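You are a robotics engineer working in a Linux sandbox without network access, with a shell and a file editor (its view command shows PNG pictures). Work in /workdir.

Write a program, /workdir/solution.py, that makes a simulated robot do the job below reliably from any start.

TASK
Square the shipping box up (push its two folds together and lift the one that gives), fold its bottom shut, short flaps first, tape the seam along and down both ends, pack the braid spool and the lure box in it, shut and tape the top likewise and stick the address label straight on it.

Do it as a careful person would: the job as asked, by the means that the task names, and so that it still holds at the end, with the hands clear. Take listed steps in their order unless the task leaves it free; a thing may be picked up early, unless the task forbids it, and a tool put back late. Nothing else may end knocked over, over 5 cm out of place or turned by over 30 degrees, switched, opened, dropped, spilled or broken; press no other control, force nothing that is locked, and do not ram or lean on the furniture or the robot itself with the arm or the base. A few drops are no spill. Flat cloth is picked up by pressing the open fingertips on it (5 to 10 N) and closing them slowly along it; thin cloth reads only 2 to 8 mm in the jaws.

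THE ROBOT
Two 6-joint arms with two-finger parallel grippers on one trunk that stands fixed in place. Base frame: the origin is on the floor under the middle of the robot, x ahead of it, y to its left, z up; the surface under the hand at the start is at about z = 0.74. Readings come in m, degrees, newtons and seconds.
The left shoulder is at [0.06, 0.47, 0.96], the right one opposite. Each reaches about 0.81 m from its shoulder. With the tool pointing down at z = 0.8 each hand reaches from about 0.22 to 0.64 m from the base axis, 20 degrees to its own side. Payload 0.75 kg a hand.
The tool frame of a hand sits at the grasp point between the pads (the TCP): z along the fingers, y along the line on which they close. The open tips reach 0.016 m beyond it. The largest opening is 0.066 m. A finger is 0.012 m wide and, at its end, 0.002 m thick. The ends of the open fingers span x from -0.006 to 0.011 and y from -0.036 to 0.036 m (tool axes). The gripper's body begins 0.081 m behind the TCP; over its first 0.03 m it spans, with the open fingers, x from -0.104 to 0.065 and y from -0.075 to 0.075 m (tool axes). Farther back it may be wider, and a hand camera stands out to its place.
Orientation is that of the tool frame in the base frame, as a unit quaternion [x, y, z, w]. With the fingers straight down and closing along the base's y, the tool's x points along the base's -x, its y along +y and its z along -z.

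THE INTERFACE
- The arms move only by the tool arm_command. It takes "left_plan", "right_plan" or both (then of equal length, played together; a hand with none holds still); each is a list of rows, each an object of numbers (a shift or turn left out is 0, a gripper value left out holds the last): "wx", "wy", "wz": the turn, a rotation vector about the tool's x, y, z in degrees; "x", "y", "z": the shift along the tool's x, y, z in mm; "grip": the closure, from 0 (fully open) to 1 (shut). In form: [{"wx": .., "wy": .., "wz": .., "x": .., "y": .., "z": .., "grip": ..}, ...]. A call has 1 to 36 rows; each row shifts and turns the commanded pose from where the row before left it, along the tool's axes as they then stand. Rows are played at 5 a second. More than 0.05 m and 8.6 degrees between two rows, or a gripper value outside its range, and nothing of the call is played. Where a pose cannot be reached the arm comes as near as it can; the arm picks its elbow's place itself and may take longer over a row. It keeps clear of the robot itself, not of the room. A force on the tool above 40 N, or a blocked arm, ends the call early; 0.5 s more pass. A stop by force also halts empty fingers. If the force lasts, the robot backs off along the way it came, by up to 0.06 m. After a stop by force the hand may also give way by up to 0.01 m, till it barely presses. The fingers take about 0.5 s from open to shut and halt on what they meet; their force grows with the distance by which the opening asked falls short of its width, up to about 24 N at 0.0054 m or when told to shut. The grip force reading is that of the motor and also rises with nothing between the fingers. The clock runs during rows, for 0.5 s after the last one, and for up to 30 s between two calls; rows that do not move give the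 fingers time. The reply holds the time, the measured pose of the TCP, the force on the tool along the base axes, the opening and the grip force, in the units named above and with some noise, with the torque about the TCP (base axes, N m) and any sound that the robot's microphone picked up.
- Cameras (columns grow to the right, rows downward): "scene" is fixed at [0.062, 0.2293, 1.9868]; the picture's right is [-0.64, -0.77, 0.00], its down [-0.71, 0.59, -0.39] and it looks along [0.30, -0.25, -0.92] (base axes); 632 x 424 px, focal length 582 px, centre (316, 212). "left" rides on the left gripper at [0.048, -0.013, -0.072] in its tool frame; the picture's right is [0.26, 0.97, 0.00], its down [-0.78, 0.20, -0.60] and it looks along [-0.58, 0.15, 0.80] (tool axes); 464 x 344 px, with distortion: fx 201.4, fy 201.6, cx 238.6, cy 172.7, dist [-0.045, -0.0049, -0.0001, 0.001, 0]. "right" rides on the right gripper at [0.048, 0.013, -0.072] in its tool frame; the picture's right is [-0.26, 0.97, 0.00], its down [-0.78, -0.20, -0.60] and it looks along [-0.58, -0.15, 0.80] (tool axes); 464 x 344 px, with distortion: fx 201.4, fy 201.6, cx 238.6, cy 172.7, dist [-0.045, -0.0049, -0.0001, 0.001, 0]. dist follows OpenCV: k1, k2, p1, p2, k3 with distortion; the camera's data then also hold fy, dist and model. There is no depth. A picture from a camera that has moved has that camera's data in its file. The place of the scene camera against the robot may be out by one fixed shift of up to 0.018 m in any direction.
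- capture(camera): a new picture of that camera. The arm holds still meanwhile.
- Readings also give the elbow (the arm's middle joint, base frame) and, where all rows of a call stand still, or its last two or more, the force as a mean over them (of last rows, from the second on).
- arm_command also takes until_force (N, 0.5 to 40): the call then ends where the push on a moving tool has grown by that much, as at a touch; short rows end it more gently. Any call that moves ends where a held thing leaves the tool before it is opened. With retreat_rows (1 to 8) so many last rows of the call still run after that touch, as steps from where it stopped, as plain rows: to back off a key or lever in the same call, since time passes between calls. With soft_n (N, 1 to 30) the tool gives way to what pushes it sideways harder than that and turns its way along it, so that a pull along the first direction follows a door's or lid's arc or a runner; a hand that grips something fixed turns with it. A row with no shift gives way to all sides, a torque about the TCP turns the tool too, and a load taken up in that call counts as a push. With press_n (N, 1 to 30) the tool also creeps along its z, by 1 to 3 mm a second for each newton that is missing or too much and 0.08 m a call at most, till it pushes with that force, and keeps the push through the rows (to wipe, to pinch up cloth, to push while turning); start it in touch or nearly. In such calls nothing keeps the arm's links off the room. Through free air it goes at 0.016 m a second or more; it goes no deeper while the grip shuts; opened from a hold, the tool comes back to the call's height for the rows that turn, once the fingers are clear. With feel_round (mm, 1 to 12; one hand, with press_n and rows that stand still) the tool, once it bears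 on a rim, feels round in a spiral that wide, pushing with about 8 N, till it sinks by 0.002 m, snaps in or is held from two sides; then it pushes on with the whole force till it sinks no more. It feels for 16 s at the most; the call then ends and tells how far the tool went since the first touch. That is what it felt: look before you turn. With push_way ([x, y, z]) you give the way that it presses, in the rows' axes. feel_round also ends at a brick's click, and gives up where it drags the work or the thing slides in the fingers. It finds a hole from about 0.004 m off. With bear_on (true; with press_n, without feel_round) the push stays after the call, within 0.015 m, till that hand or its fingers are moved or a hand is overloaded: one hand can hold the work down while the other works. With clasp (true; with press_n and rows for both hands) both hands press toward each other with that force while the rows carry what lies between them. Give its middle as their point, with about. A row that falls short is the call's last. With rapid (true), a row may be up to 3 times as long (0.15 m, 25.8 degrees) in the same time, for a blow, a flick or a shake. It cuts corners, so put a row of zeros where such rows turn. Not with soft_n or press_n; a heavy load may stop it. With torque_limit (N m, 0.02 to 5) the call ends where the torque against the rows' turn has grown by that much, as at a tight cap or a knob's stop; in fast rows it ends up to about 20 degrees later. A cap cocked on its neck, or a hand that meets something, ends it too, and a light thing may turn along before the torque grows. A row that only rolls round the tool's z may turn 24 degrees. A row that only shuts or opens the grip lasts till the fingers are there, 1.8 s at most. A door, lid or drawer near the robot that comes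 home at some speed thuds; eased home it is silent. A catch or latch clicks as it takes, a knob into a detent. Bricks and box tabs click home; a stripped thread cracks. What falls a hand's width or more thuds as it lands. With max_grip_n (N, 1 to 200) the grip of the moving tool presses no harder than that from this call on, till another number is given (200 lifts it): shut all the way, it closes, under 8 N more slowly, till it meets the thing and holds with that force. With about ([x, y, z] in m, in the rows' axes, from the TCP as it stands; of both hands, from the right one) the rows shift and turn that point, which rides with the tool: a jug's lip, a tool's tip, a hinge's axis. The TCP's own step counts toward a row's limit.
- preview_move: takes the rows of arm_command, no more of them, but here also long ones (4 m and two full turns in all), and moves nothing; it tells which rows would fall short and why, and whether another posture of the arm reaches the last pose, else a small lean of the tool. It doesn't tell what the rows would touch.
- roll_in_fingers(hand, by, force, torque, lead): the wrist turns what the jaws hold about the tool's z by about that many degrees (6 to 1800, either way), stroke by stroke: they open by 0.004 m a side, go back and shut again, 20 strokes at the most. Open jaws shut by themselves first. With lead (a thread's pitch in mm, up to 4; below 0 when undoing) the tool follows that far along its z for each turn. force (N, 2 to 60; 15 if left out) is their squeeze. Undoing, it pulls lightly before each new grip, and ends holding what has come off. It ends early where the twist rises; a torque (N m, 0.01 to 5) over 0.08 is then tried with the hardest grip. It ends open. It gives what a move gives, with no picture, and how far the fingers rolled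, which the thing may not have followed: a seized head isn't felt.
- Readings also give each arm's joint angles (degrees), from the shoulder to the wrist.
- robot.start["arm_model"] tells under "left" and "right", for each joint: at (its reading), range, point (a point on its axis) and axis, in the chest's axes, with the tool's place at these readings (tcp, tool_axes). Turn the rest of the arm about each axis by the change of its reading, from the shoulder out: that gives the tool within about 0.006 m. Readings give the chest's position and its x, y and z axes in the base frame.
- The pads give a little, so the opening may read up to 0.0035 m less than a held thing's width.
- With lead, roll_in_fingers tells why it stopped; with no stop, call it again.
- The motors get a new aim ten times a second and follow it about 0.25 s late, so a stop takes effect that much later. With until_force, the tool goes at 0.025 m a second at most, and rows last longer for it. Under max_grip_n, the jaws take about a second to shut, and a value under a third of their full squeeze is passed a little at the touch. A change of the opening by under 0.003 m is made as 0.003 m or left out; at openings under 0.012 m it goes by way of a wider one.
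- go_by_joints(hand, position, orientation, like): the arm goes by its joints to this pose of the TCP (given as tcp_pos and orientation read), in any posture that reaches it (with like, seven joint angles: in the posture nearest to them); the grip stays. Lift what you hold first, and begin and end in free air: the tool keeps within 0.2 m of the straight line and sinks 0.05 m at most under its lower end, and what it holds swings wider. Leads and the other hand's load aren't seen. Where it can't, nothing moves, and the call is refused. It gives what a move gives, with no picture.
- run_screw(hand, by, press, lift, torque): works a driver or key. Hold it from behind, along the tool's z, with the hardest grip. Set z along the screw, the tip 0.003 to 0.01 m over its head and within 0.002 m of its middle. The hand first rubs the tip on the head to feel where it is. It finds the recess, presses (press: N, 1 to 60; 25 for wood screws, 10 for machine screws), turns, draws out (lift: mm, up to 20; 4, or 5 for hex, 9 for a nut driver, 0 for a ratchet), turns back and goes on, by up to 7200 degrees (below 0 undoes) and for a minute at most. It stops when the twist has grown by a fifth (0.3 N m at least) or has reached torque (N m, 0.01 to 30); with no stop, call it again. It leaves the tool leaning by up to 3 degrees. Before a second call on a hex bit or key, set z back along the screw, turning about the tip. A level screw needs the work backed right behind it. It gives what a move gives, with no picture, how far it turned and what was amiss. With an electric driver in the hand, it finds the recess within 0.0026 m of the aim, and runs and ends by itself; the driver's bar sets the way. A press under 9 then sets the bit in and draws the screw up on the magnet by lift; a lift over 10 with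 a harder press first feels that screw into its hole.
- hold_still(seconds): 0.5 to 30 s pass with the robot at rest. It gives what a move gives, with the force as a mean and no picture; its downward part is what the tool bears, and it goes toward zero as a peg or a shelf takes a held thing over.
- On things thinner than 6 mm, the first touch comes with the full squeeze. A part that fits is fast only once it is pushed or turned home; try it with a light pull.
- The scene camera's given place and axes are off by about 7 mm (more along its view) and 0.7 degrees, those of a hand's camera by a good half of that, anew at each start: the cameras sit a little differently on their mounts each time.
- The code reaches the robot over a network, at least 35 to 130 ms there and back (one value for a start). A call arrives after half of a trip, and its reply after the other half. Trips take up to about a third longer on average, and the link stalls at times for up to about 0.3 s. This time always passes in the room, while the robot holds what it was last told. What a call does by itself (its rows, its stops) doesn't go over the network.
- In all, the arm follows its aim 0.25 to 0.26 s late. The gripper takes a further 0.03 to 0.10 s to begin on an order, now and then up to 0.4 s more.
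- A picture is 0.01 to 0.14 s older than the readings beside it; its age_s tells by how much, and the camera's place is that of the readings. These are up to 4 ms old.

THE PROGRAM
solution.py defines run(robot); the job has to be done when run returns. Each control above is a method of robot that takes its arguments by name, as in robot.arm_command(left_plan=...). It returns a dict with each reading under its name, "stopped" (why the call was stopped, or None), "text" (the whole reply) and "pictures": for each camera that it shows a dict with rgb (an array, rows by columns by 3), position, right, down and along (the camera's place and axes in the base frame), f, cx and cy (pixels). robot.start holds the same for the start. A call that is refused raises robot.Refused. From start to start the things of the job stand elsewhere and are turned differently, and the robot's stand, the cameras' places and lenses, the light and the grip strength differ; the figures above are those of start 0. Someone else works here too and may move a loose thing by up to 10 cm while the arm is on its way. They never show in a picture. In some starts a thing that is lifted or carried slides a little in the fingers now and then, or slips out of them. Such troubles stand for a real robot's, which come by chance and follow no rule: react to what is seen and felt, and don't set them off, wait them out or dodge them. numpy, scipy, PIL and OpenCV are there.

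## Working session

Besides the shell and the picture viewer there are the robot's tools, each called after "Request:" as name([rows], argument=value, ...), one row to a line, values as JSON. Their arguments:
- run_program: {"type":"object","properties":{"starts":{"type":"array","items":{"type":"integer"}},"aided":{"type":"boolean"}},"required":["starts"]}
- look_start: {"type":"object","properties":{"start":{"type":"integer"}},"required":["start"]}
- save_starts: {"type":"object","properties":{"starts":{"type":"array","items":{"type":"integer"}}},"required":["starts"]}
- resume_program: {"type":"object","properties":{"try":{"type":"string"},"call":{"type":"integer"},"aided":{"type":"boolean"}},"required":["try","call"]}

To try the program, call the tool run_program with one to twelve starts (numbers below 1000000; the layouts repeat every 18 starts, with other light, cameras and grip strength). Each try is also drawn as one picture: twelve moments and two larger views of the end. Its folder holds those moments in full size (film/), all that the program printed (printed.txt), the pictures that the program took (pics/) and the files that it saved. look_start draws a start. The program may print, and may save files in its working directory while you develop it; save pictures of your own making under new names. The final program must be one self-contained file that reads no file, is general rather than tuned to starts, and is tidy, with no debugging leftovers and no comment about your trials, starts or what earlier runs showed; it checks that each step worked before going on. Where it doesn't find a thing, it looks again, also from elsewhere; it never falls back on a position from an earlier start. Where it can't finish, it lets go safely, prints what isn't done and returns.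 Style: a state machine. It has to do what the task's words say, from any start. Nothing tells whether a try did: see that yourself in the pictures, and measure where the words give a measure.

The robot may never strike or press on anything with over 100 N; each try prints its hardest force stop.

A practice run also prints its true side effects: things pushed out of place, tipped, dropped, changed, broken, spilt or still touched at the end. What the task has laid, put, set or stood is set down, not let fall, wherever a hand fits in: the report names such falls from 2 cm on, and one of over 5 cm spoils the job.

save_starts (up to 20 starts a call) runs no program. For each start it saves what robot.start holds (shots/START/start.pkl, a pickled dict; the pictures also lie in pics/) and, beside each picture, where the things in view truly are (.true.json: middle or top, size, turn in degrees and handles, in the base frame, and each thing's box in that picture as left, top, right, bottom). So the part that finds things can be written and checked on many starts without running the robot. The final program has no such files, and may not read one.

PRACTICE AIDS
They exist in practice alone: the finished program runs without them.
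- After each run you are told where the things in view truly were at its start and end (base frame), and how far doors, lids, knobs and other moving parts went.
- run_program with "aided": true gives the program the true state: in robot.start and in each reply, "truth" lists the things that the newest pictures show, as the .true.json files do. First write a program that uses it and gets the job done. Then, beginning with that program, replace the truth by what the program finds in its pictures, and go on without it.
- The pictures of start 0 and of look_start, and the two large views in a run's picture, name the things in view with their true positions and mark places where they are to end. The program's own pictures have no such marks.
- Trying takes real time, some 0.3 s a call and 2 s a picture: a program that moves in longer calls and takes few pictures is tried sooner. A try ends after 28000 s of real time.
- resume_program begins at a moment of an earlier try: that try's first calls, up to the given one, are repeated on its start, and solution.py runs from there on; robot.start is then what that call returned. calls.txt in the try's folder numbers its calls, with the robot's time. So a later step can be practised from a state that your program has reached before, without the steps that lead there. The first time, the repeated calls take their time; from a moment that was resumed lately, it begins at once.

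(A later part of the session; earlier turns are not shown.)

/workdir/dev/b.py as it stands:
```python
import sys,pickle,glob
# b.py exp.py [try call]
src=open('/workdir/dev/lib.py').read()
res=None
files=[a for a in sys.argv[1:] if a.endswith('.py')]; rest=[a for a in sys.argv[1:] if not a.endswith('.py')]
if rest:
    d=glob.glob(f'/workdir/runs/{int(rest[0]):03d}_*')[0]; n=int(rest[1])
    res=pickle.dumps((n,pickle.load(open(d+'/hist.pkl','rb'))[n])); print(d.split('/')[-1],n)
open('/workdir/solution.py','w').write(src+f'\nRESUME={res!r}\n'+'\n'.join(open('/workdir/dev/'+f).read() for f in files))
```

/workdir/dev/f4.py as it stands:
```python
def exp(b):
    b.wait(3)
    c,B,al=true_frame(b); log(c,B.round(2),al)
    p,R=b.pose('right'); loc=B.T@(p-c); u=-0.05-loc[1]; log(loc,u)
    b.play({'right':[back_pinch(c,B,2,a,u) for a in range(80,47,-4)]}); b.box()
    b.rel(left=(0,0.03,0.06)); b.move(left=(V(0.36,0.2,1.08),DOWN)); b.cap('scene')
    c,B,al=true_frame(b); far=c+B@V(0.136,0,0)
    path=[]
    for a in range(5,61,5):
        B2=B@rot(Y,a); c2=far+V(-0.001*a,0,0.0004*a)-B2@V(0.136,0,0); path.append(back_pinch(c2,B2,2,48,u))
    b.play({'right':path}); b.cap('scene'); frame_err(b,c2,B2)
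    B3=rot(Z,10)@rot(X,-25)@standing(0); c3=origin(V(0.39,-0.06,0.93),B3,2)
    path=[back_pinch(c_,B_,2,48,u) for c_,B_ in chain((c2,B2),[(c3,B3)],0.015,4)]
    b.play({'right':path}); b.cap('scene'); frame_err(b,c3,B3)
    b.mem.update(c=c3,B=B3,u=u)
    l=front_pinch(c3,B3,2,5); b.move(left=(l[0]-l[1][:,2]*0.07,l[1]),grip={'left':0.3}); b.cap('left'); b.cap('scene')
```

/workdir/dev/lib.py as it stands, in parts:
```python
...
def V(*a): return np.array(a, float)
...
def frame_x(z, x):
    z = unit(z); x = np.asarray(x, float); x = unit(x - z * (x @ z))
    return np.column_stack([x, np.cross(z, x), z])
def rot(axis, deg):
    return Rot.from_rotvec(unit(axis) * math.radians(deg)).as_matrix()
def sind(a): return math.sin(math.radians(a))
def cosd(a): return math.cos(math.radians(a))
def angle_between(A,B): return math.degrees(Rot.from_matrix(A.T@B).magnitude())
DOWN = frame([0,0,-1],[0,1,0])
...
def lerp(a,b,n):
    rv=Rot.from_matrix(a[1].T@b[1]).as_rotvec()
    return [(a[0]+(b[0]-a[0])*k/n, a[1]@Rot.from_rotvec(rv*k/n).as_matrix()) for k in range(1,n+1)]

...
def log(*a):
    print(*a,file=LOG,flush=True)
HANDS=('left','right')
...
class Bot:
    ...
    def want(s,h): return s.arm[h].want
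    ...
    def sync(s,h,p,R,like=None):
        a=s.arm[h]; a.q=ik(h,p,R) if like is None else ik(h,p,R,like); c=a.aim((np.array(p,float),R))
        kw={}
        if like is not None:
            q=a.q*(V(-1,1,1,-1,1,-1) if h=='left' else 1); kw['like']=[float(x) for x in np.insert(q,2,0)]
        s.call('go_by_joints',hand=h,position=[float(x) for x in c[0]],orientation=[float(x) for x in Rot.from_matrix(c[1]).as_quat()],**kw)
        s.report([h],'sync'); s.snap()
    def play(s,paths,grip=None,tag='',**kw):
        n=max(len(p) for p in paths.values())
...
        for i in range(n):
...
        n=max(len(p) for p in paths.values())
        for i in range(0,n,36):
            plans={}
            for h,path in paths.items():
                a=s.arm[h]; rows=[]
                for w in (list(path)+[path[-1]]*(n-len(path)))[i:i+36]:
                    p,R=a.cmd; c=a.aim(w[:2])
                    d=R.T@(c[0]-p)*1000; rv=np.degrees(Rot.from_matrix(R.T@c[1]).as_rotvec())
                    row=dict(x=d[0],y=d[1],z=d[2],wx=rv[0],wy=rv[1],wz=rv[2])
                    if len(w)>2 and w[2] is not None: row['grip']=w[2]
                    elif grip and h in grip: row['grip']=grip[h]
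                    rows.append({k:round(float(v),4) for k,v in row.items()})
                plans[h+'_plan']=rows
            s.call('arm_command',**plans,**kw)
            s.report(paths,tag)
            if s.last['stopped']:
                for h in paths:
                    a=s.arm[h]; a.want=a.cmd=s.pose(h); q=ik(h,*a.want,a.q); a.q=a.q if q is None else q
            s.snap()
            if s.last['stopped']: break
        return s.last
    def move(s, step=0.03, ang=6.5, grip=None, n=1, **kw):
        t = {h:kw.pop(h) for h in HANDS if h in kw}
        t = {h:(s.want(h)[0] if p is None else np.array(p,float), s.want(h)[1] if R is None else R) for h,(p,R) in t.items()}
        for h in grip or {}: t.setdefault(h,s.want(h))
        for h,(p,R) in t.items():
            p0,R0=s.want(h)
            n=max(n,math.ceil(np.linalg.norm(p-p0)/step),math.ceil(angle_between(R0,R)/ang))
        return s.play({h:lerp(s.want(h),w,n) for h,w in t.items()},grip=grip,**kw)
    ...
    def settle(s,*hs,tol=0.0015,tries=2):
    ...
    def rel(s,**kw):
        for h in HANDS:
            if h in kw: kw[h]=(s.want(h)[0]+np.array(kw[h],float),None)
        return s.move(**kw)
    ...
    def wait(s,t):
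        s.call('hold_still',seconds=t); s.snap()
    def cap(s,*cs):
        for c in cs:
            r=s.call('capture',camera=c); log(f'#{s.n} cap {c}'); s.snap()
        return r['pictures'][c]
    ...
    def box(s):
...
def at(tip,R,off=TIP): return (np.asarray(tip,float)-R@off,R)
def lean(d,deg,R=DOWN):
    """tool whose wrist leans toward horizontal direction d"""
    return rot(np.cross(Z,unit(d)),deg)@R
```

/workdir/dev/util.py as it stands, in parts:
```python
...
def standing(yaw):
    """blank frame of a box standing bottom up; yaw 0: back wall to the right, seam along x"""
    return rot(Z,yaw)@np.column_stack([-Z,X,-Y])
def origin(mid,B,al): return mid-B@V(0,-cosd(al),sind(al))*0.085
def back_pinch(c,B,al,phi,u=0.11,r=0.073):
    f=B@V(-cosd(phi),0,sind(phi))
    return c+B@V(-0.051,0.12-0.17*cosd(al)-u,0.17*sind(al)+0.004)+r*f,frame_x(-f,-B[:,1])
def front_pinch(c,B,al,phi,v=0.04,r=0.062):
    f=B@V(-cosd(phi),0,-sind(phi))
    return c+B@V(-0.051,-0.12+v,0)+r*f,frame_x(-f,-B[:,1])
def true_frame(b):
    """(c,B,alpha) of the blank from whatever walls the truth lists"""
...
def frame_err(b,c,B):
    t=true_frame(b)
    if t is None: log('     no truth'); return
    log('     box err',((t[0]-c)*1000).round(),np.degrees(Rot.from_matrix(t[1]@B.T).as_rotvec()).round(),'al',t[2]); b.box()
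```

Request:
resume_program(try="025_start4", call=22, aided=true)

```text
start 4: the program crashed; ended at 44 s after 2 calls; force stops 0; side effects: order carton left is still touched; order carton left bottom is still touched; order carton back bottom is still touched; picture: runs/030_start4/film.png
truly, at the start (base frame, m): shipping box middle [0.45, -0.09, 0.742], turned -90.0 degrees; braid spool middle [0.41, 0.085, 0.76], turned -173.0 degrees; shipping box inside top [0.405, -0.09, 0.828], turned -90.0 degrees; lure box middle [0.389, 0.234, 0.757], turned -20.0 degrees; address label middle [0.57, 0.14, 0.815], turned -90.0 degrees; shipping box front bottom flap middle [0.356, -0.09, 0.742], turned to 0.0 degrees (shut 90.0, open 0.0); shipping box left bottom flap middle [0.36, -0.055, 0.749], turned to 0.0 degrees (shut 90.0, open 0.0); shipping box back bottom flap middle [0.356, -0.26, 0.752], turned to 0.0 degrees (shut 90.0, open 0.0); shipping box left wall middle [0.45, -0.055, 0.749], turned to 2.0 degrees (shut 90.0, open 0.0); shipping box back wall middle [0.45, -0.26, 0.752], turned to 178.0 degrees (shut 90.0, open 0.0); label feeder middle [0.596, 0.14, 0.777], turned -90.0 degrees; shipping box left top flap middle [0.54, -0.055, 0.749], turned to 0.0 degrees (shut 90.0, open 0.0); shipping box front top flap middle [0.544, -0.09, 0.742], turned to 0.0 degrees (shut 90.0, open 0.0); shipping box back top flap middle [0.544, -0.26, 0.752], turned to 0.0 degrees (shut 90.0, open 0.0); black crank grip middle [0.48, 0.485, 0.766], turned -90.0 degrees; gold cap nut middle [0.55, 0.5, 0.757], turned -90.0 degrees
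truly, at the end (base frame, m): shipping box inside top [0.428, -0.098, 0.828], turned -81.0 degrees; lure box middle [0.389, 0.234, 0.757], turned -20.0 degrees; address label middle [0.57, 0.14, 0.815], turned -90.0 degrees; shipping box left wall middle [0.466, -0.056, 0.749], turned to 2.0 degrees (shut 90.0, open 0.0); shipping box back bottom flap middle [0.441, -0.268, 0.794], turned to -80.4 degrees (shut 90.0, open 0.0); shipping box left bottom flap middle [0.378, -0.07, 0.748], turned to 0.3 degrees (shut 90.0, open 0.0); shipping box front bottom flap middle [0.379, -0.106, 0.742], turned to 0.0 degrees (shut 90.0, open 0.0); shipping box back wall middle [0.498, -0.259, 0.752], turned to 178.0 degrees (shut 90.0, open 0.0); shipping box right bottom flap middle [0.415, -0.308, 0.745], turned to -0.0 degrees (shut 90.0, open 0.0); shipping box left top flap middle [0.555, -0.042, 0.749], turned to -0.0 degrees (shut 90.0, open 0.0); shipping box front top flap middle [0.565, -0.077, 0.742], turned to 0.3 degrees (shut 90.0, open 0.0); shipping box back top flap middle [0.591, -0.244, 0.752], turned to 0.0 degrees (shut 90.0, open 0.0); red tape gun middle [0.464, -0.491, 0.769], turned 10.0 degrees; label feeder middle [0.596, 0.14, 0.777], turned -90.0 degrees; leaflet middle [0.784, -0.175, 0.873], turned -90.0 degrees
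truly, parts that move: shipping box front bottom flap turns from 90 (shut) to 0 (open) degrees: 0 at the start, 0 to 0 on the way, 0 at the end; shipping box left bottom flap turns from 90 (shut) to 0 (open) degrees: 0 at the start, 0 to 0.3 on the way, 0.3 at the end; shipping box back bottom flap turns from 90 (shut) to 0 (open) degrees: 0 at the start, -80.4 to 0 on the way, -80.4 at the end; shipping box left wall turns from 90 (shut) to 0 (open) degrees: 2 at the start, 2 to 2 on the way, 2 at the end; shipping box back wall turns from 90 (shut) to 0 (open) degrees: 178 at the start, 178 to 178 on the way, 178 at the end; shipping box left top flap turns from 90 (shut) to 0 (open) degrees: 0 at the start, 0 to 0 on the way, -0 at the end; shipping box front top flap turns from 90 (shut) to 0 (open) degrees: 0 at the start, 0 to 0.3 on the way, 0.3 at the end; shipping box back top flap turns from 90 (shut) to 0 (open) degrees: 0 at the start, 0 to 0 on the way, 0 at the end
Traceback (most recent call last):
  File "solution.py", line 194, in run
    try: exp(b)
         ~~~^^^
  File "solution.py", line 256, in exp
    b.play({'right':[back_pinch(c,B,2,a,u) for a in range(80,47,-4)]}); b.box()
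    ~~~~~~^^^^^^^^^^^^^^^^^^^^^^^^^^^^^^^^^^^^^^^^^^^^^^^^^^^^^^^^^^^^
  File "solution.py", line 124, in play
    s.call('arm_command',**plans,**kw)
    ~~~~~~^^^^^^^^^^^^^^^^^^^^^^^^^^^^
  File "solution.py", line 92, in call
    r=getattr(s.r,name)(**kw); s.n+=1
Refused: row 1 steps farther than a row can; nothing moved
```

```bash
cd /workdir/dev; ./L; ./P 2 1 scene
```

```text
/workdir/runs/030_start4
[ 0.47297309 -0.09138068  0.74206709] [[ 0.99 -0.15  0.  ]
 [ 0.15  0.99  0.  ]
 [-0.   -0.    1.  ]] 2.0
[-0.0630833  -0.14884878  0.08453291] 0.09884878478361299
           ~~~~~~~~~~~~^^
Refused: row 1 steps farther than a row can; nothing movedls: cannot access '/workdir/runs/030_start4/pics/*scene.png': No such file or directory
Traceback (most recent call last):
  File "/workdir/dev/mont.py", line 13, in <module>
    w=max(i.width for i in ims);h=max(i.height for i in ims)
ValueError: max() iterable argument is empty
```

View /tmp/a.png

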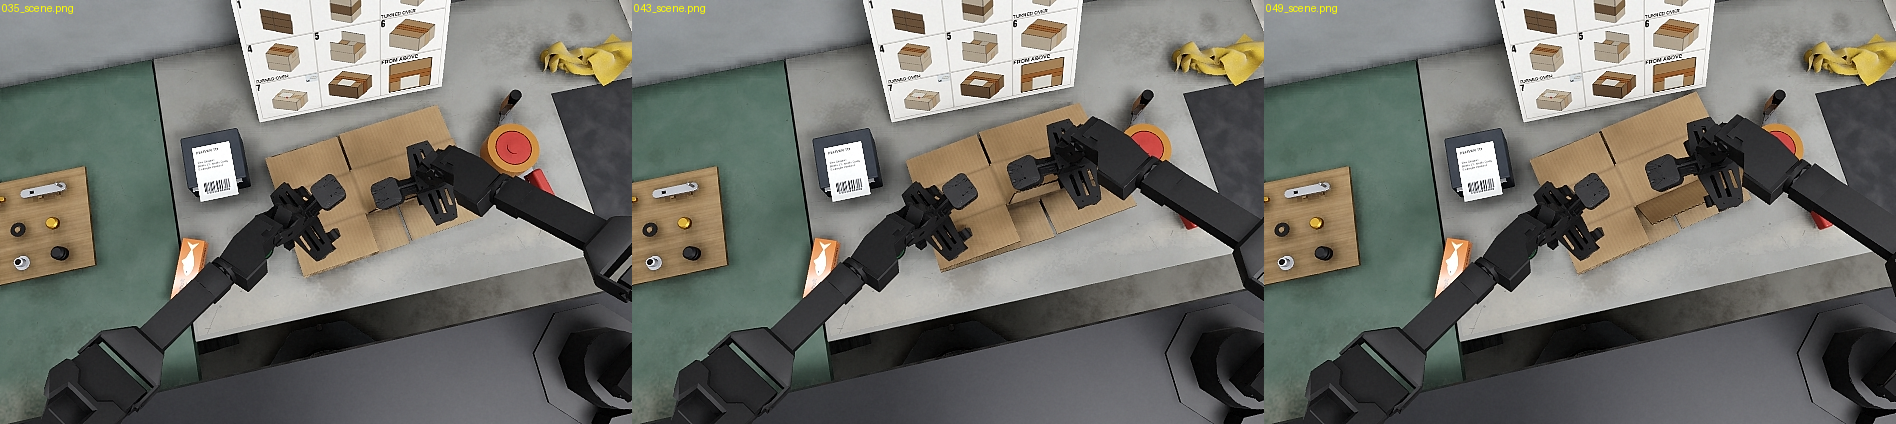

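```bash
cd /workdir/dev; python3 - <<'E'
s=open('lib.py').read()
s=s.replace("""        n=max(len(p) for p in paths.values())
        for i in range(0,n,36):""","""        n=max(len(p) for p in paths.values())
        full={h:[s.want(h)]+list(p)+[p[-1]]*(n-len(p)) for h,p in paths.items()}; paths={h:[] for h in full}
        for i in range(n):
            k=max(max(math.ceil(np.linalg.norm(p[i+1][0]-p[i][0])/0.036),math.ceil(angle_between(p[i][1],p[i+1][1])/6.6),1) for p in full.values())
            for h,p in full.items(): paths[h]+=[w+tuple(p[i+1][2:]) for w in lerp(p[i],p[i+1],k)]
        n=max(len(p) for p in paths.values())
        for i in range(0,n,36):""")
open('lib.py','w').write(s)
s=open('util.py').read()
s=s.replace("u=0.11,r=0.062","u=0.11,r=0.073")
open('util.py','w').write(s)
E
python3 b.py util.py f4.py 25 22
```

```text
025_start4 22
```

Request:
resume_program(try="025_start4", call=22, aided=true)

```text
start 4: the program ran to its end; ended at 61 s after 12 calls; force stops 0; side effects: order carton back bottom is still touched; picture: runs/031_start4/film.png
truly, at the start (base frame, m): shipping box middle [0.45, -0.09, 0.742], turned -90.0 degrees; braid spool middle [0.41, 0.085, 0.76], turned -173.0 degrees; shipping box inside top [0.405, -0.09, 0.828], turned -90.0 degrees; lure box middle [0.389, 0.234, 0.757], turned -20.0 degrees; address label middle [0.57, 0.14, 0.815], turned -90.0 degrees; shipping box front bottom flap middle [0.356, -0.09, 0.742], turned to 0.0 degrees (shut 90.0, open 0.0); shipping box left bottom flap middle [0.36, -0.055, 0.749], turned to 0.0 degrees (shut 90.0, open 0.0); shipping box back bottom flap middle [0.356, -0.26, 0.752], turned to 0.0 degrees (shut 90.0, open 0.0); shipping box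 left wall middle [0.45, -0.055, 0.749], turned to 2.0 degrees (shut 90.0, open 0.0); shipping box back wall middle [0.45, -0.26, 0.752], turned to 178.0 degrees (shut 90.0, open 0.0); label feeder middle [0.596, 0.14, 0.777], turned -90.0 degrees; shipping box left top flap middle [0.54, -0.055, 0.749], turned to 0.0 degrees (shut 90.0, open 0.0); shipping box front top flap middle [0.544, -0.09, 0.742], turned to 0.0 degrees (shut 90.0, open 0.0); shipping box back top flap middle [0.544, -0.26, 0.752], turned to 0.0 degrees (shut 90.0, open 0.0); black crank grip middle [0.48, 0.485, 0.766], turned -90.0 degrees; gold cap nut middle [0.55, 0.5, 0.757], turned -90.0 degrees
truly, at the end (base frame, m): shipping box middle [0.474, -0.05, 0.922], turned -171.0 degrees; braid spool middle [0.41, 0.085, 0.76], turned -173.0 degrees; shipping box inside top [0.479, -0.116, 0.994], turned -171.0 degrees; lure box middle [0.389, 0.234, 0.757], turned -20.0 degrees; address label middle [0.57, 0.14, 0.815], turned -90.0 degrees; shipping box back bottom flap middle [0.302, -0.088, 1.003], turned to -40.0 degrees (shut 90.0, open 0.0); shipping box right bottom flap middle [0.262, -0.056, 0.994], turned to -0.0 degrees (shut 90.0, open 0.0); shipping box back wall middle [0.309, -0.09, 0.915], turned to 176.3 degrees (shut 90.0, open 0.0); shipping box front bottom flap middle [0.463, -0.019, 1.01], turned to 0.0 degrees (shut 90.0, open 0.0); shipping box right wall middle [0.273, -0.086, 0.91], turned to 3.7 degrees (shut 90.0, open 0.0); shipping box left bottom flap middle [0.5, -0.024, 1.012], turned to 0.3 degrees (shut 90.0, open 0.0); shipping box back top flap middle [0.32, -0.121, 0.828], turned to 0.0 degrees (shut 90.0, open 0.0); shipping box right top flap middle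 [0.283, -0.116, 0.825], turned to 0.2 degrees (shut 90.0, open 0.0); shipping box left wall middle [0.51, -0.054, 0.928], turned to 3.7 degrees (shut 90.0, open 0.0); shipping box front top flap middle [0.485, -0.082, 0.834], turned to 0.4 degrees (shut 90.0, open 0.0); shipping box left top flap middle [0.521, -0.084, 0.844], turned to -0.0 degrees (shut 90.0, open 0.0)
truly, parts that move: shipping box front bottom flap turns from 90 (shut) to 0 (open) degrees: 0 at the start, 0 to 0 on the way, 0 at the end; shipping box left bottom flap turns from 90 (shut) to 0 (open) degrees: 0 at the start, 0 to 0.3 on the way, 0.3 at the end; shipping box back bottom flap turns from 90 (shut) to 0 (open) degrees: 0 at the start, -80.4 to 0 on the way, -40 at the end; shipping box left wall turns from 90 (shut) to 0 (open) degrees: 2 at the start, 2 to 3.7 on the way, 3.7 at the end; shipping box back wall turns from 90 (shut) to 0 (open) degrees: 178 at the start, 176.3 to 178 on the way, 176.3 at the end; shipping box left top flap turns from 90 (shut) to 0 (open) degrees: 0 at the start, 0 to 0 on the way, -0 at the end; shipping box front top flap turns from 90 (shut) to 0 (open) degrees: 0 at the start, 0 to 0.4 on the way, 0.4 at the end; shipping box back top flap turns from 90 (shut) to 0 (open) degrees: 0 at the start, 0 to 0 on the way, 0 at the end
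```

```bash
cd /workdir/dev; ./L; ./P 3 0.8 scene
```

```text
/workdir/runs/031_start4
[ 0.47297309 -0.09138068  0.74206709] [[ 0.99 -0.15  0.  ]
 [ 0.15  0.99  0.  ]
 [-0.   -0.    1.  ]] 2.0
[-0.0630833  -0.14884878  0.08453291] 0.09884878478361299
#24  r 396 -262 805 e -1 -8 -1 F -3 -4 6 w2
    babof=-48 lw=2 rw=2
#25  l 427 -50 803 e 0 2 -7 F 6 -8 -4 w66
#26  l 362 200 1078 e 2 0 -2 F 0 -1 -3 w66
   IK? right [ 0.509 -0.211  1.002] [ 29.  44.  36.   4. 113. -71.] None
#28  r 508 -210 990 e -1 1 -13 F -8 -4 -7 w2
    !! None ['right hand out of reach, approached as far as the arm can: row 12 (row 12: joint 5 at its end (1 is at the shoulder); short by 0.009 m and 3.0 degre
     box err [  4.  -1. -25.] [-1. -2. -2.] al 2.0
    BOX[0.477, -0.068, 0.859] y-80 t58 babof=-47 lw=2 rw=2
   IK? right [ 0.499 -0.213  1.004] [ 29.  44.  36.   4. 113. -71.] None
   IK? right [ 0.489 -0.213  1.005] [ 29.  44.  36.   4. 113. -71.] None
#30  r 316 -93 1040 e -14 -9 -6 F -3 -5 -4 w2
     box err [  0. -10.  -9.] [ 5. -3. -1.] al 3.6999999999999886
    BOX[0.473, -0.051, 0.921] y-171 t70 babof=-40 lw=4 rw=4
#32  l 378 31 1088 e -2 1 -1 F -5 6 -4 w46
```

View /tmp/a.png

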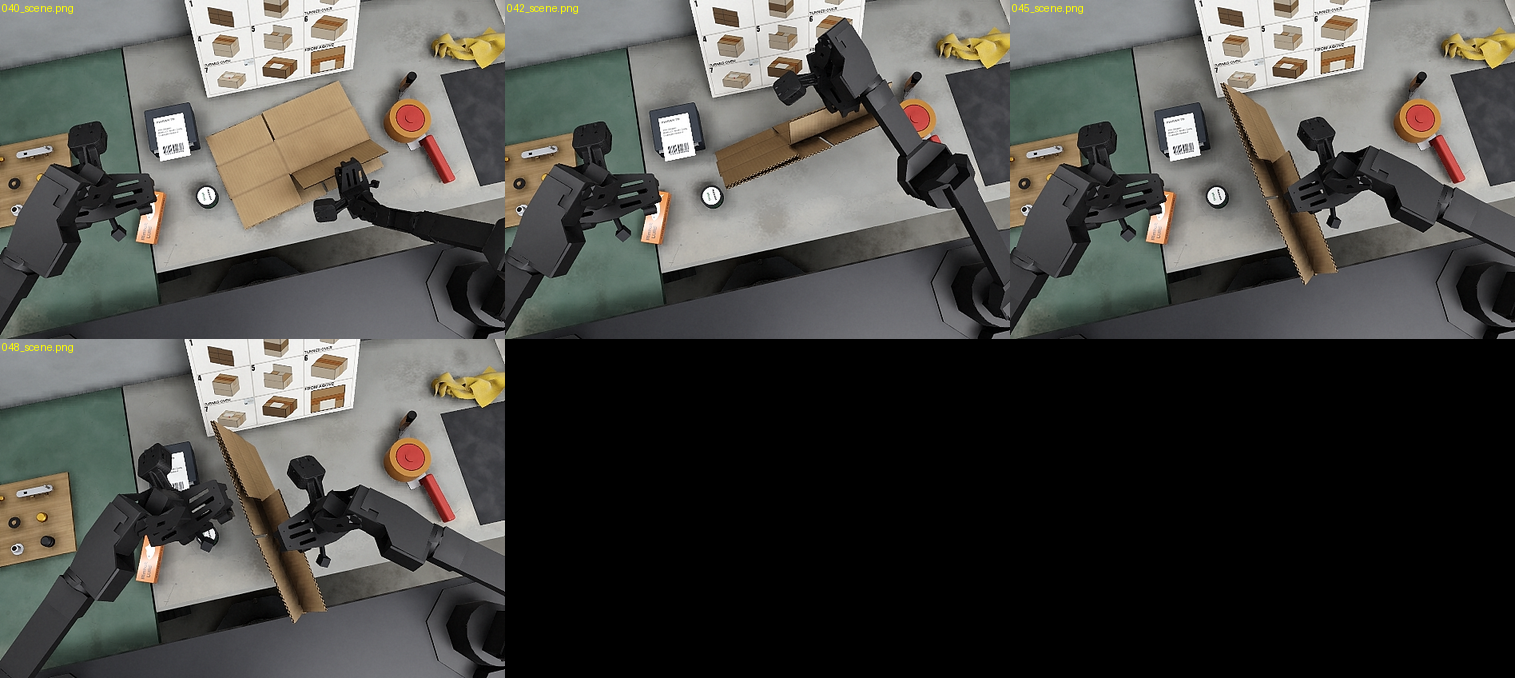

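```bash
cd /workdir/dev; cat > f4.py <<'E'
def exp(b):
    u=b.mem['u']; b.settle('right',tries=3); b.cap('scene')
    c,B,al=true_frame(b); frame_err(b,b.mem['c'],b.mem['B'])
    l=front_pinch(c,B,al,5); b.move(left=(l[0]-l[1][:,2]*0.07,l[1]),grip={'left':0.3}); b.settle('left'); b.cap('left')
    b.move(left=l,step=0.01); b.cap('left'); b.box()
    b.move(grip={'left':1},n=4); b.cap('scene'); frame_err(b,c,B)
    m0=c+B@V(0,-cosd(al),sind(al))*0.085; B1=standing(5); m1=V(0.40,-0.13,0.895)
    def st(a):
        k=min(1,a/90); m,Bk=lerp((m0,B),(m1,B1),100)[max(0,int(k*100)-1)]
        ck=origin(m,Bk,a)
        return ck,Bk,back_pinch(ck,Bk,a,40-15*k,u),front_pinch(ck,Bk,a,5+10*k)
    for a0,a1 in((4,20),(20,48),(48,92),(92,120),(120,148)):
        S=[st(a) for a in range(a0+2,a1+1,2)]
        b.play({'right':[s[2] for s in S],'left':[s[3] for s in S]}); b.cap('scene'); frame_err(b,*S[-1][:2])
    b.wait(8); b.box()
    S=[st(a) for a in range(146,89,-4)]
    b.play({'right':[s[2] for s in S],'left':[s[3] for s in S]}); b.cap('scene'); frame_err(b,*S[-1][:2])
    b.rel(left=(0,0,-0.02),right=(0,0,-0.02),step=0.005); b.box()
    b.move(grip={'left':0.4,'right':0.4},n=4); b.box()
    b.move(**{h:(b.want(h)[0]-b.want(h)[1][:,2]*0.08,None) for h in HANDS}); b.cap('scene'); b.box(); b.wait(10); b.box()
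E
python3 b.py util.py f4.py 31 32
```

```text
031_start4 32
```

Request:
resume_program(try="031_start4", call=32, aided=true)

```text
start 4: the program ran to its end; ended at 115 s after 29 calls; force stops 0; side effects: none; picture: runs/032_start4/film.png
truly, at the start (base frame, m): shipping box middle [0.45, -0.09, 0.742], turned -90.0 degrees; braid spool middle [0.41, 0.085, 0.76], turned -173.0 degrees; shipping box inside top [0.405, -0.09, 0.828], turned -90.0 degrees; lure box middle [0.389, 0.234, 0.757], turned -20.0 degrees; address label middle [0.57, 0.14, 0.815], turned -90.0 degrees; shipping box front bottom flap middle [0.356, -0.09, 0.742], turned to 0.0 degrees (shut 90.0, open 0.0); shipping box left bottom flap middle [0.36, -0.055, 0.749], turned to 0.0 degrees (shut 90.0, open 0.0); shipping box back bottom flap middle [0.356, -0.26, 0.752], turned to 0.0 degrees (shut 90.0, open 0.0); shipping box left wall middle [0.45, -0.055, 0.749], turned to 2.0 degrees (shut 90.0, open 0.0); shipping box back wall middle [0.45, -0.26, 0.752], turned to 178.0 degrees (shut 90.0, open 0.0); label feeder middle [0.596, 0.14, 0.777], turned -90.0 degrees; shipping box left top flap middle [0.54, -0.055, 0.749], turned to 0.0 degrees (shut 90.0, open 0.0); shipping box front top flap middle [0.544, -0.09, 0.742], turned to 0.0 degrees (shut 90.0, open 0.0); shipping box back top flap middle [0.544, -0.26, 0.752], turned to 0.0 degrees (shut 90.0, open 0.0); black crank grip middle [0.48, 0.485, 0.766], turned -90.0 degrees; gold cap nut middle [0.55, 0.5, 0.757], turned -90.0 degrees
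truly, at the end (base frame, m): shipping box middle [0.387, -0.034, 0.876], turned -176.0 degrees; braid spool middle [0.41, 0.085, 0.76], turned -173.0 degrees; shipping box inside top [0.393, -0.121, 0.921], turned -176.0 degrees; lure box middle [0.389, 0.234, 0.757], turned -20.0 degrees; address label middle [0.57, 0.14, 0.815], turned -90.0 degrees; shipping box back bottom flap middle [0.401, -0.232, 0.963], turned to -34.8 degrees (shut 90.0, open 0.0); shipping box front bottom flap middle [0.387, -0.034, 0.97], turned to -0.4 degrees (shut 90.0, open 0.0); shipping box right bottom flap middle [0.272, -0.129, 0.966], turned to -0.0 degrees (shut 90.0, open 0.0); shipping box back wall middle [0.399, -0.208, 0.876], turned to 90.1 degrees (shut 90.0, open 0.0); shipping box left bottom flap middle [0.515, -0.113, 0.966], turned to 0.3 degrees (shut 90.0, open 0.0); shipping box right wall middle [0.272, -0.13, 0.876], turned to 89.9 degrees (shut 90.0, open 0.0); shipping box left wall middle [0.515, -0.113, 0.876], turned to 89.9 degrees (shut 90.0, open 0.0); shipping box back top flap middle [0.399, -0.208, 0.783], turned to -0.1 degrees (shut 90.0, open 0.0); shipping box front top flap middle [0.387, -0.036, 0.783], turned to 1.6 degrees (shut 90.0, open 0.0); shipping box right top flap middle [0.272, -0.129, 0.787], turned to 0.2 degrees (shut 90.0, open 0.0); shipping box left top flap middle [0.515, -0.113, 0.787], turned to -0.3 degrees (shut 90.0, open 0.0)
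truly, parts that move: shipping box front bottom flap turns from 90 (shut) to 0 (open) degrees: 0 at the start, -13.5 to 0 on the way, -0.4 at the end; shipping box left bottom flap turns from 90 (shut) to 0 (open) degrees: 0 at the start, 0 to 0.3 on the way, 0.3 at the end; shipping box back bottom flap turns from 90 (shut) to 0 (open) degrees: 0 at the start, -80.4 to 0 on the way, -34.8 at the end; shipping box left wall turns from 90 (shut) to 0 (open) degrees: 2 at the start, 2 to 135 on the way, 89.9 at the end; shipping box back wall turns from 90 (shut) to 0 (open) degrees: 178 at the start, 45 to 178 on the way, 90.1 at the end; shipping box left top flap turns from 90 (shut) to 0 (open) degrees: 0 at the start, -0.3 to 0 on the way, -0.3 at the end; shipping box front top flap turns from 90 (shut) to 0 (open) degrees: 0 at the start, 0 to 1.6 on the way, 1.6 at the end; shipping box back top flap turns from 90 (shut) to 0 (open) degrees: 0 at the start, -0.1 to 1.5 on the way, -0.1 at the end
```

```bash
cd /workdir/dev; ./L; ./P 3 0.8 scene
```

```text
/workdir/runs/032_start4
#33 settle r 322 -93 1036 e -8 -9 -10 F -7 -5 -4 w2
#34 settle r 323 -92 1033 e -7 -7 -13 F -5 -5 -4 w2
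#35 settle r 324 -90 1029 e -5 -6 -17 F -6 -7 -4 w2
     box err [  0. -10. -30.] [ 4.  1. -1.] al 3.6999999999999886
    BOX[0.474, -0.052, 0.9] y-171 t69 babof=-40 lw=4 rw=4
#37  l 383 14 1063 e -1 2 -1 F -6 7 -3 w46
#38 settle l 383 12 1064 e 0 0 0 F -6 7 -3 w46
#40  l 388 -19 1001 e 0 -1 -1 F 0 -1 2 w46
    BOX[0.474, -0.052, 0.9] y-171 t69 babof=-40 lw=4 rw=4
#42  l 387 -19 998 e 0 -1 -4 F -1 0 2 w2
     box err [-1.  3. -1.] [-2. -1.  0.] al 5.5
    BOX[0.473, -0.048, 0.898] y-171 t67 babof=-41 fbof=-2 lw=6 rw=6
#44  r 333 -132 1018 e -7 1 -8 F 5 8 4 w3
#44  l 379 -20 984 e -4 -3 -13 F 6 -8 -3 w2
     box err [ -4.   8. -11.] [ 4. -1.  1.] al 21.599999999999994
    BOX[0.464, -0.037, 0.88] y-172 t77 babof=-33 fbof=-8 lw=22 rw=22
#46  r 362 -188 1020 e -8 2 -7 F 5 8 4 w3
#46  l 354 -18 982 e -8 -5 -13 F 3 -6 -5 w2
     box err [ -8.   4. -11.] [ 2. -0.  1.] al 48.80000000000001
    BOX[0.436, -0.029, 0.876] y-172 t82 babof=-31 fbof=-10 lw=49 rw=49
#48  r 425 -242 1007 e -9 5 -6 F -8 2 0 w3
#48  l 308 -37 999 e 0 -1 -6 F 2 -4 -4 w2
     box err [-4. 10. -6.] [2. 2. 1.] al 88.7
    babof=-26 fbof=-14 lw=89 rw=89
#50  r 462 -232 1005 e -11 0 -7 F -10 0 0 w3
#50  l 277 -49 997 e 7 2 -9 F 0 4 -7 w2
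     box err [ 4. 12. -9.] [1. 2. 1.] al 112.7
    babof=-26 fbof=-12 lw=113 rw=113
#52  r 491 -209 1006 e -9 -7 -6 F -10 -5 0 w2
#52  l 253 -78 1000 e 10 5 -6 F -2 13 -7 w2
     box err [  4.  16. -10.] [-1.  2.  2.] al 135.0
    babof=-24 fbof=-10 lw=135 rw=135
    babof=-24 fbof=-10 lw=135 rw=135
#55  r 426 -247 1006 e -5 1 -6 F 6 6 3 w3
#55  l 305 -40 1001 e -6 -4 -5 F -6 7 -8 w2
     box err [-14.   3.  -8.] [ 1.  4. -1.] al 91.9
    babof=-27 batf=2 fbof=-13 lw=92 rw=92
#57  l 308 -40 985 e -4 -3 -1 F 3 -8 7 w2
#57  r 429 -247 998 e -3 1 5 F -1 0 17 w3
    babof=-30 fbof=-12 lw=90 rw=90
#58  l 312 -37 984 e 1 0 -2 F 1 -3 2 w40
#58  r 428 -245 999 e -3 2 7 F -2 0 -1 w40
    !! None ["right hand out of reach, approached as far as the arm can: row 1 (row 1: the arm can't take that pose from this posture; short by 0.0 m and 3.0 degr
    babof=-35 lw=90 rw=90
#59  l 310 -17 1060 e 0 -1 -3 F 1 0 -3 w40
#59  r 425 -295 1051 e -9 -14 -13 F 0 0 -4 w40
    BOX[0.387, -0.034, 0.876] y-176 t90 babof=-35 ftf=2 lw=90 rw=90
    BOX[0.387, -0.034, 0.876] y-176 t90 babof=-35 ftf=2 lw=90 rw=90
```

View /tmp/a.png

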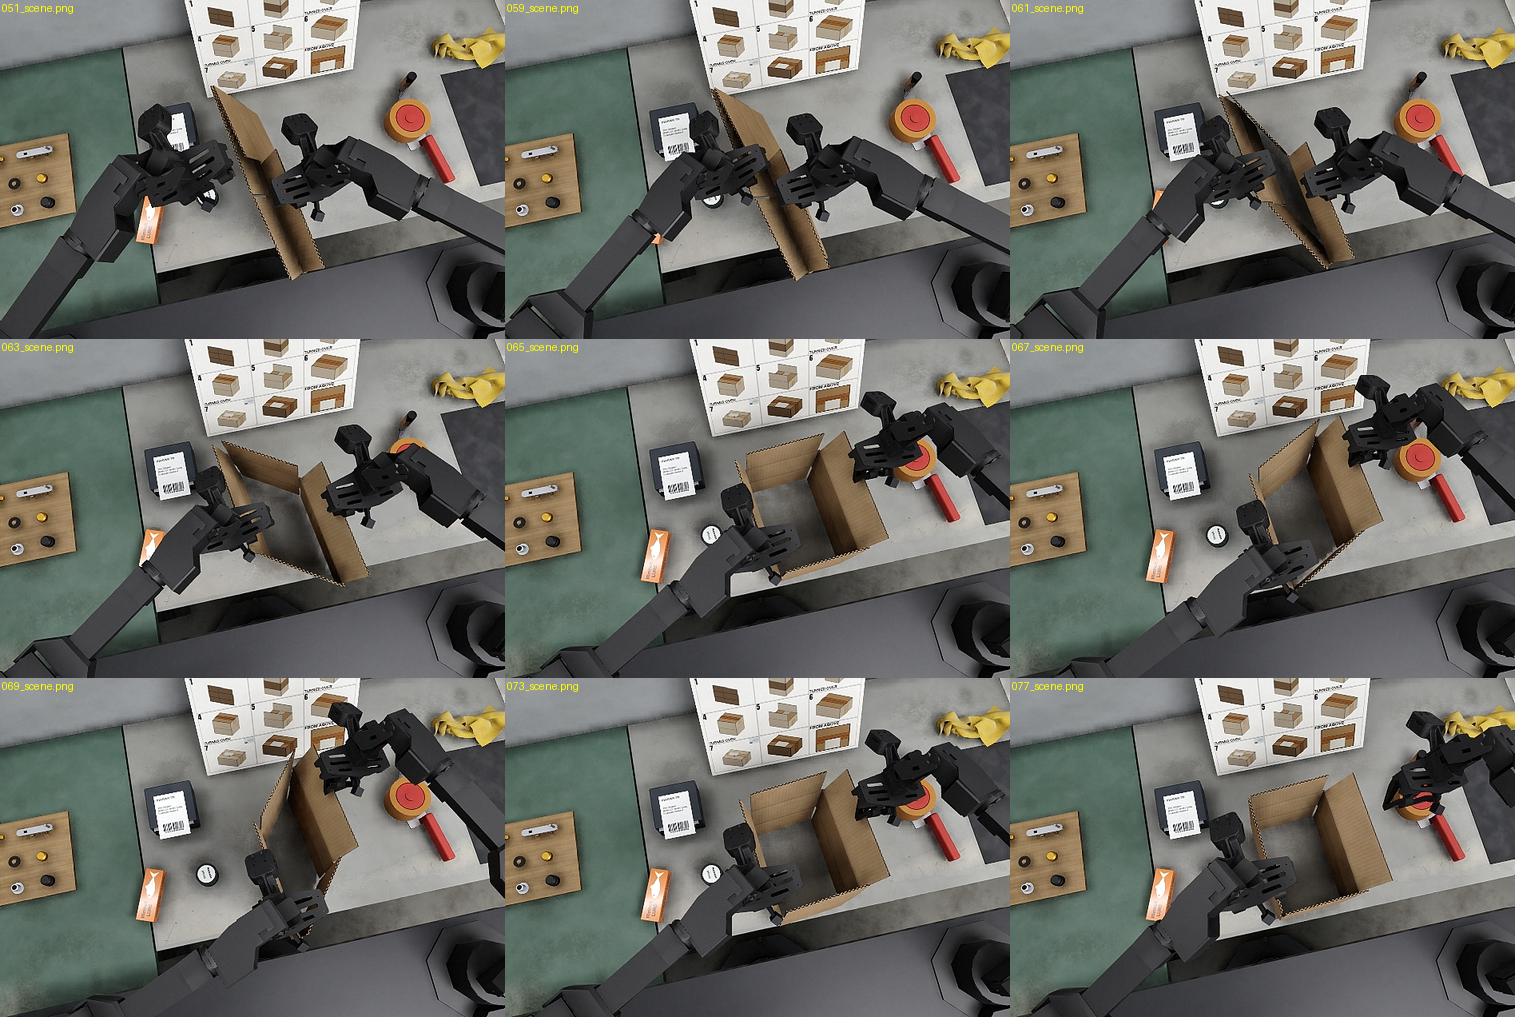

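```bash
cd /workdir/dev; cat >> util.py <<'E'
def stand_frame(b):
    c,B,al=true_frame(b); m=c+B@V(0,-cosd(al),sind(al))*0.087; yaw=math.degrees(math.atan2(B[1,1],B[0,1]))
    yaw=(yaw+90)%180-90
    return V(m[0],m[1],m[2]+0.051),rot(Z,yaw)
def short_tip(m,S,end,phi,r,side=-0.015):
    return m+S@V(end*(0.12-r*sind(phi)+0.008*cosd(phi)*(phi<90)),side,-0.004+r*cosd(phi)+0.002)
def long_pinch(m,S,side,a,phi,r=0.065):
    f=S@V(0,-side*sind(phi),cosd(phi))
    return m+S@V(a,side*0.086,0)+r*f,frame_x(-f,-S[:,0])
E
cat > f4.py <<'E'
def exp(b):
    for h in HANDS: b.arm[h].bias[:]=0
    b.sync('right',V(0.33,-0.25,1.08),DOWN); b.cap('scene')
    m,S=stand_frame(b); log(m,S[:,0])
    l=long_pinch(m,S,1,-0.03,-15); b.move(left=(l[0]+V(0,0,0.06),l[1]),grip={'left':0,'right':1}); b.move(left=l,step=0.015); b.move(grip={'left':1},n=4); b.rel(left=(0,0,-0.004)); b.box()
    R=S@lean(-Y,8)
    for end,top in ((-1,135),(1,120)):
        b.move(right=at(m+S@V(end*0.155,-0.015,0.11),R)); b.move(right=at(m+S@V(end*0.155,-0.015,0.055),R))
        b.play({'right':[at(short_tip(m,S,end,a,0.058-a*0.00008),R) for a in range(0,91,6)]}); b.box()
        b.play({'right':[at(short_tip(m,S,end,a,0.058-a*0.00008),R) for a in range(96,top+7,6)]}); b.box()
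        b.wait(6); b.box(); b.cap('scene')
        b.rel(right=(0,0,0.14)); b.box()
    b.cap('scene'); b.wait(10); b.box()
E
python3 b.py util.py f4.py 32 61; cat ../runs/032_start4/calls.txt | tail -3
```

```text
032_start4 61
59 104.3 s arm_command
60 104.4 s capture
61 114.9 s hold_still
```

Request:
resume_program(try="032_start4", call=61, aided=true)

```text
start 4: the program ran to its end; ended at 165 s after 22 calls; force stops 0; side effects: order carton front bottom is still touched; picture: runs/033_start4/film.png
truly, at the start (base frame, m): shipping box middle [0.45, -0.09, 0.742], turned -90.0 degrees; braid spool middle [0.41, 0.085, 0.76], turned -173.0 degrees; shipping box inside top [0.405, -0.09, 0.828], turned -90.0 degrees; lure box middle [0.389, 0.234, 0.757], turned -20.0 degrees; address label middle [0.57, 0.14, 0.815], turned -90.0 degrees; shipping box front bottom flap middle [0.356, -0.09, 0.742], turned to 0.0 degrees (shut 90.0, open 0.0); shipping box left bottom flap middle [0.36, -0.055, 0.749], turned to 0.0 degrees (shut 90.0, open 0.0); shipping box back bottom flap middle [0.356, -0.26, 0.752], turned to 0.0 degrees (shut 90.0, open 0.0); shipping box left wall middle [0.45, -0.055, 0.749], turned to 2.0 degrees (shut 90.0, open 0.0); shipping box back wall middle [0.45, -0.26, 0.752], turned to 178.0 degrees (shut 90.0, open 0.0); label feeder middle [0.596, 0.14, 0.777], turned -90.0 degrees; shipping box left top flap middle [0.54, -0.055, 0.749], turned to 0.0 degrees (shut 90.0, open 0.0); shipping box front top flap middle [0.544, -0.09, 0.742], turned to 0.0 degrees (shut 90.0, open 0.0); shipping box back top flap middle [0.544, -0.26, 0.752], turned to 0.0 degrees (shut 90.0, open 0.0); black crank grip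 middle [0.48, 0.485, 0.766], turned -90.0 degrees; gold cap nut middle [0.55, 0.5, 0.757], turned -90.0 degrees
truly, at the end (base frame, m): shipping box middle [0.388, -0.032, 0.875], turned -175.0 degrees; braid spool middle [0.41, 0.085, 0.76], turned -173.0 degrees; shipping box inside top [0.396, -0.111, 0.932], turned -175.0 degrees; lure box middle [0.389, 0.234, 0.757], turned -20.0 degrees; address label middle [0.57, 0.14, 0.815], turned -90.0 degrees; shipping box front bottom flap middle [0.387, -0.014, 0.967], turned to -5.3 degrees (shut 90.0, open 0.0); shipping box back bottom flap middle [0.41, -0.219, 0.986], turned to -42.4 degrees (shut 90.0, open 0.0); shipping box left bottom flap middle [0.519, -0.093, 0.976], turned to -1.0 degrees (shut 90.0, open 0.0); shipping box right bottom flap middle [0.277, -0.116, 0.977], turned to 1.5 degrees (shut 90.0, open 0.0); shipping box back wall middle [0.408, -0.203, 0.9], turned to 88.9 degrees (shut 90.0, open 0.0); shipping box right wall middle [0.276, -0.129, 0.888], turned to 91.1 degrees (shut 90.0, open 0.0); shipping box left wall middle [0.519, -0.106, 0.887], turned to 91.1 degrees (shut 90.0, open 0.0); shipping box front top flap middle [0.389, -0.05, 0.783], turned to 6.7 degrees (shut 90.0, open 0.0); shipping box right top flap middle [0.276, -0.142, 0.799], turned to -1.3 degrees (shut 90.0, open 0.0); shipping box back top flap middle [0.409, -0.216, 0.807], turned to -0.1 degrees (shut 90.0, open 0.0); shipping box left top flap middle [0.52, -0.119, 0.798], turned to -0.2 degrees (shut 90.0, open 0.0)
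truly, parts that move: shipping box front bottom flap turns from 90 (shut) to 0 (open) degrees: 0 at the start, -13.5 to 0 on the way, -5.3 at the end; shipping box left bottom flap turns from 90 (shut) to 0 (open) degrees: 0 at the start, -1 to 0.3 on the way, -1 at the end; shipping box back bottom flap turns from 90 (shut) to 0 (open) degrees: 0 at the start, -42.4 to 0 on the way, -42.4 at the end; shipping box left wall turns from 90 (shut) to 0 (open) degrees: 2 at the start, 2 to 135 on the way, 91.1 at the end; shipping box back wall turns from 90 (shut) to 0 (open) degrees: 178 at the start, 45 to 178 on the way, 88.9 at the end; shipping box left top flap turns from 90 (shut) to 0 (open) degrees: 0 at the start, -0.3 to 0 on the way, -0.2 at the end; shipping box front top flap turns from 90 (shut) to 0 (open) degrees: 0 at the start, 0 to 17.9 on the way, 6.7 at the end; shipping box back top flap turns from 90 (shut) to 0 (open) degrees: 0 at the start, -0.1 to 1.5 on the way, -0.1 at the end
```

```bash
cd /workdir/dev; ./L; ./P 2 0.8 scene
```

```text
/workdir/runs/033_start4
#62 sync r 333 -252 1079 e 3 -2 -1 F -1 -1 -4 w40
[ 0.39292365 -0.1207981   0.927     ] [0.99755897 0.06982913 0.        ]
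#64  l 358 -18 1052 e 2 2 2 F -7 11 -5 w66
#64  r 333 -253 1081 e 3 -3 1 F 0 -2 -4 w0
#65  l 358 -19 986 e 2 2 -3 F 8 -12 1 w66
#66  l 356 -17 988 e 0 4 -2 F -2 3 -1 w2
#67  l 357 -18 986 e 1 3 0 F 5 -7 1 w2
    BOX[0.387, -0.035, 0.876] y-175 t80 babof=-35 fbof=-3 ftf=1 lw=89 rw=89
#68  r 239 -148 1052 e -1 1 -1 F 1 1 4 w0
#69  r 239 -147 997 e -1 2 -1 F 1 2 3 w0
#70  r 325 -141 943 e 0 2 2 F 0 0 6 w0
    BOX[0.388, -0.032, 0.875] y-175 t82 babof=-35 fbof=-5 ftf=1 lw=126 rbof=4 rw=126
#71  r 325 -143 929 e 19 1 23 F 9 0 20 w0
    BOX[0.387, -0.023, 0.872] y-175 t88 babof=-35 fbof=-9 ftf=18 lw=124 rbof=6 rtf=-8 rw=124
    BOX[0.387, -0.023, 0.872] y-175 t88 babof=-35 fbof=-9 ftf=18 lw=124 rbof=5 rtf=-8 rw=124
#74  r 305 -144 1044 e -1 0 -2 F 0 -1 -4 w0
    BOX[0.388, -0.033, 0.875] y-174 t79 babof=-35 fbof=-3 ftf=6 lw=105 rbof=2 rtf=-1 rw=105
   IK? right [ 0.495 -0.131  1.051] [ 37.  36.  39.   7. 101.  35.] None
   IK? right [ 0.522 -0.129  1.052] [ 37.  36.  39.   7. 101.  35.] None
   IK? right [ 0.549 -0.127  1.053] [ 37.  36.  39.   7. 101.  35.] None
#75  r 488 -130 1039 e -60 -2 -14 F -5 -4 0 w0
    !! None ['right hand out of reach, approached as far as the arm can: row 7 (row 7: the arm is stretched; short by 0.004 m and 0.0 degrees)']
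   IK? right [ 0.549 -0.127  1.025] [ 37.  36.  39.   7. 101.  35.] None
   IK? right [ 0.549 -0.127  0.998] [ 37.  36.  39.   7. 101.  35.] None
#76  r 490 -128 980 e -58 0 -18 F 12 9 3 w0
   IK? right [ 0.522 -0.129  0.999] [ 37.  36.  39.   7. 101.  35.] None
#77  r 406 -137 941 e -57 -4 0 F 8 6 0 w0
    BOX[0.388, -0.031, 0.875] y-175 t82 babof=-37 fbof=-5 ftf=6 lw=91 rbof=2 rtf=-1 rw=91
#78  r 417 -135 916 e -58 -2 3 F -7 -5 1 w0
    BOX[0.388, -0.029, 0.875] y-175 t84 babof=-42 fbof=-8 ftf=8 lbof=-1 lw=93 rbof=2 rtf=-1 rw=93
    BOX[0.388, -0.029, 0.875] y-175 t84 babof=-42 fbof=-8 ftf=8 lbof=-1 lw=93 rbof=2 rtf=-1 rw=93
#81  r 416 -138 1048 e -59 -6 -4 F -5 -4 -4 w0
    BOX[0.388, -0.03, 0.875] y-175 t84 babof=-42 fbof=-7 ftf=7 lbof=-1 lw=91 rbof=2 rtf=-1 rw=91
    BOX[0.388, -0.032, 0.875] y-175 t82 babof=-42 fbof=-5 ftf=7 lbof=-1 lw=91 rbof=2 rtf=-1 rw=91
```

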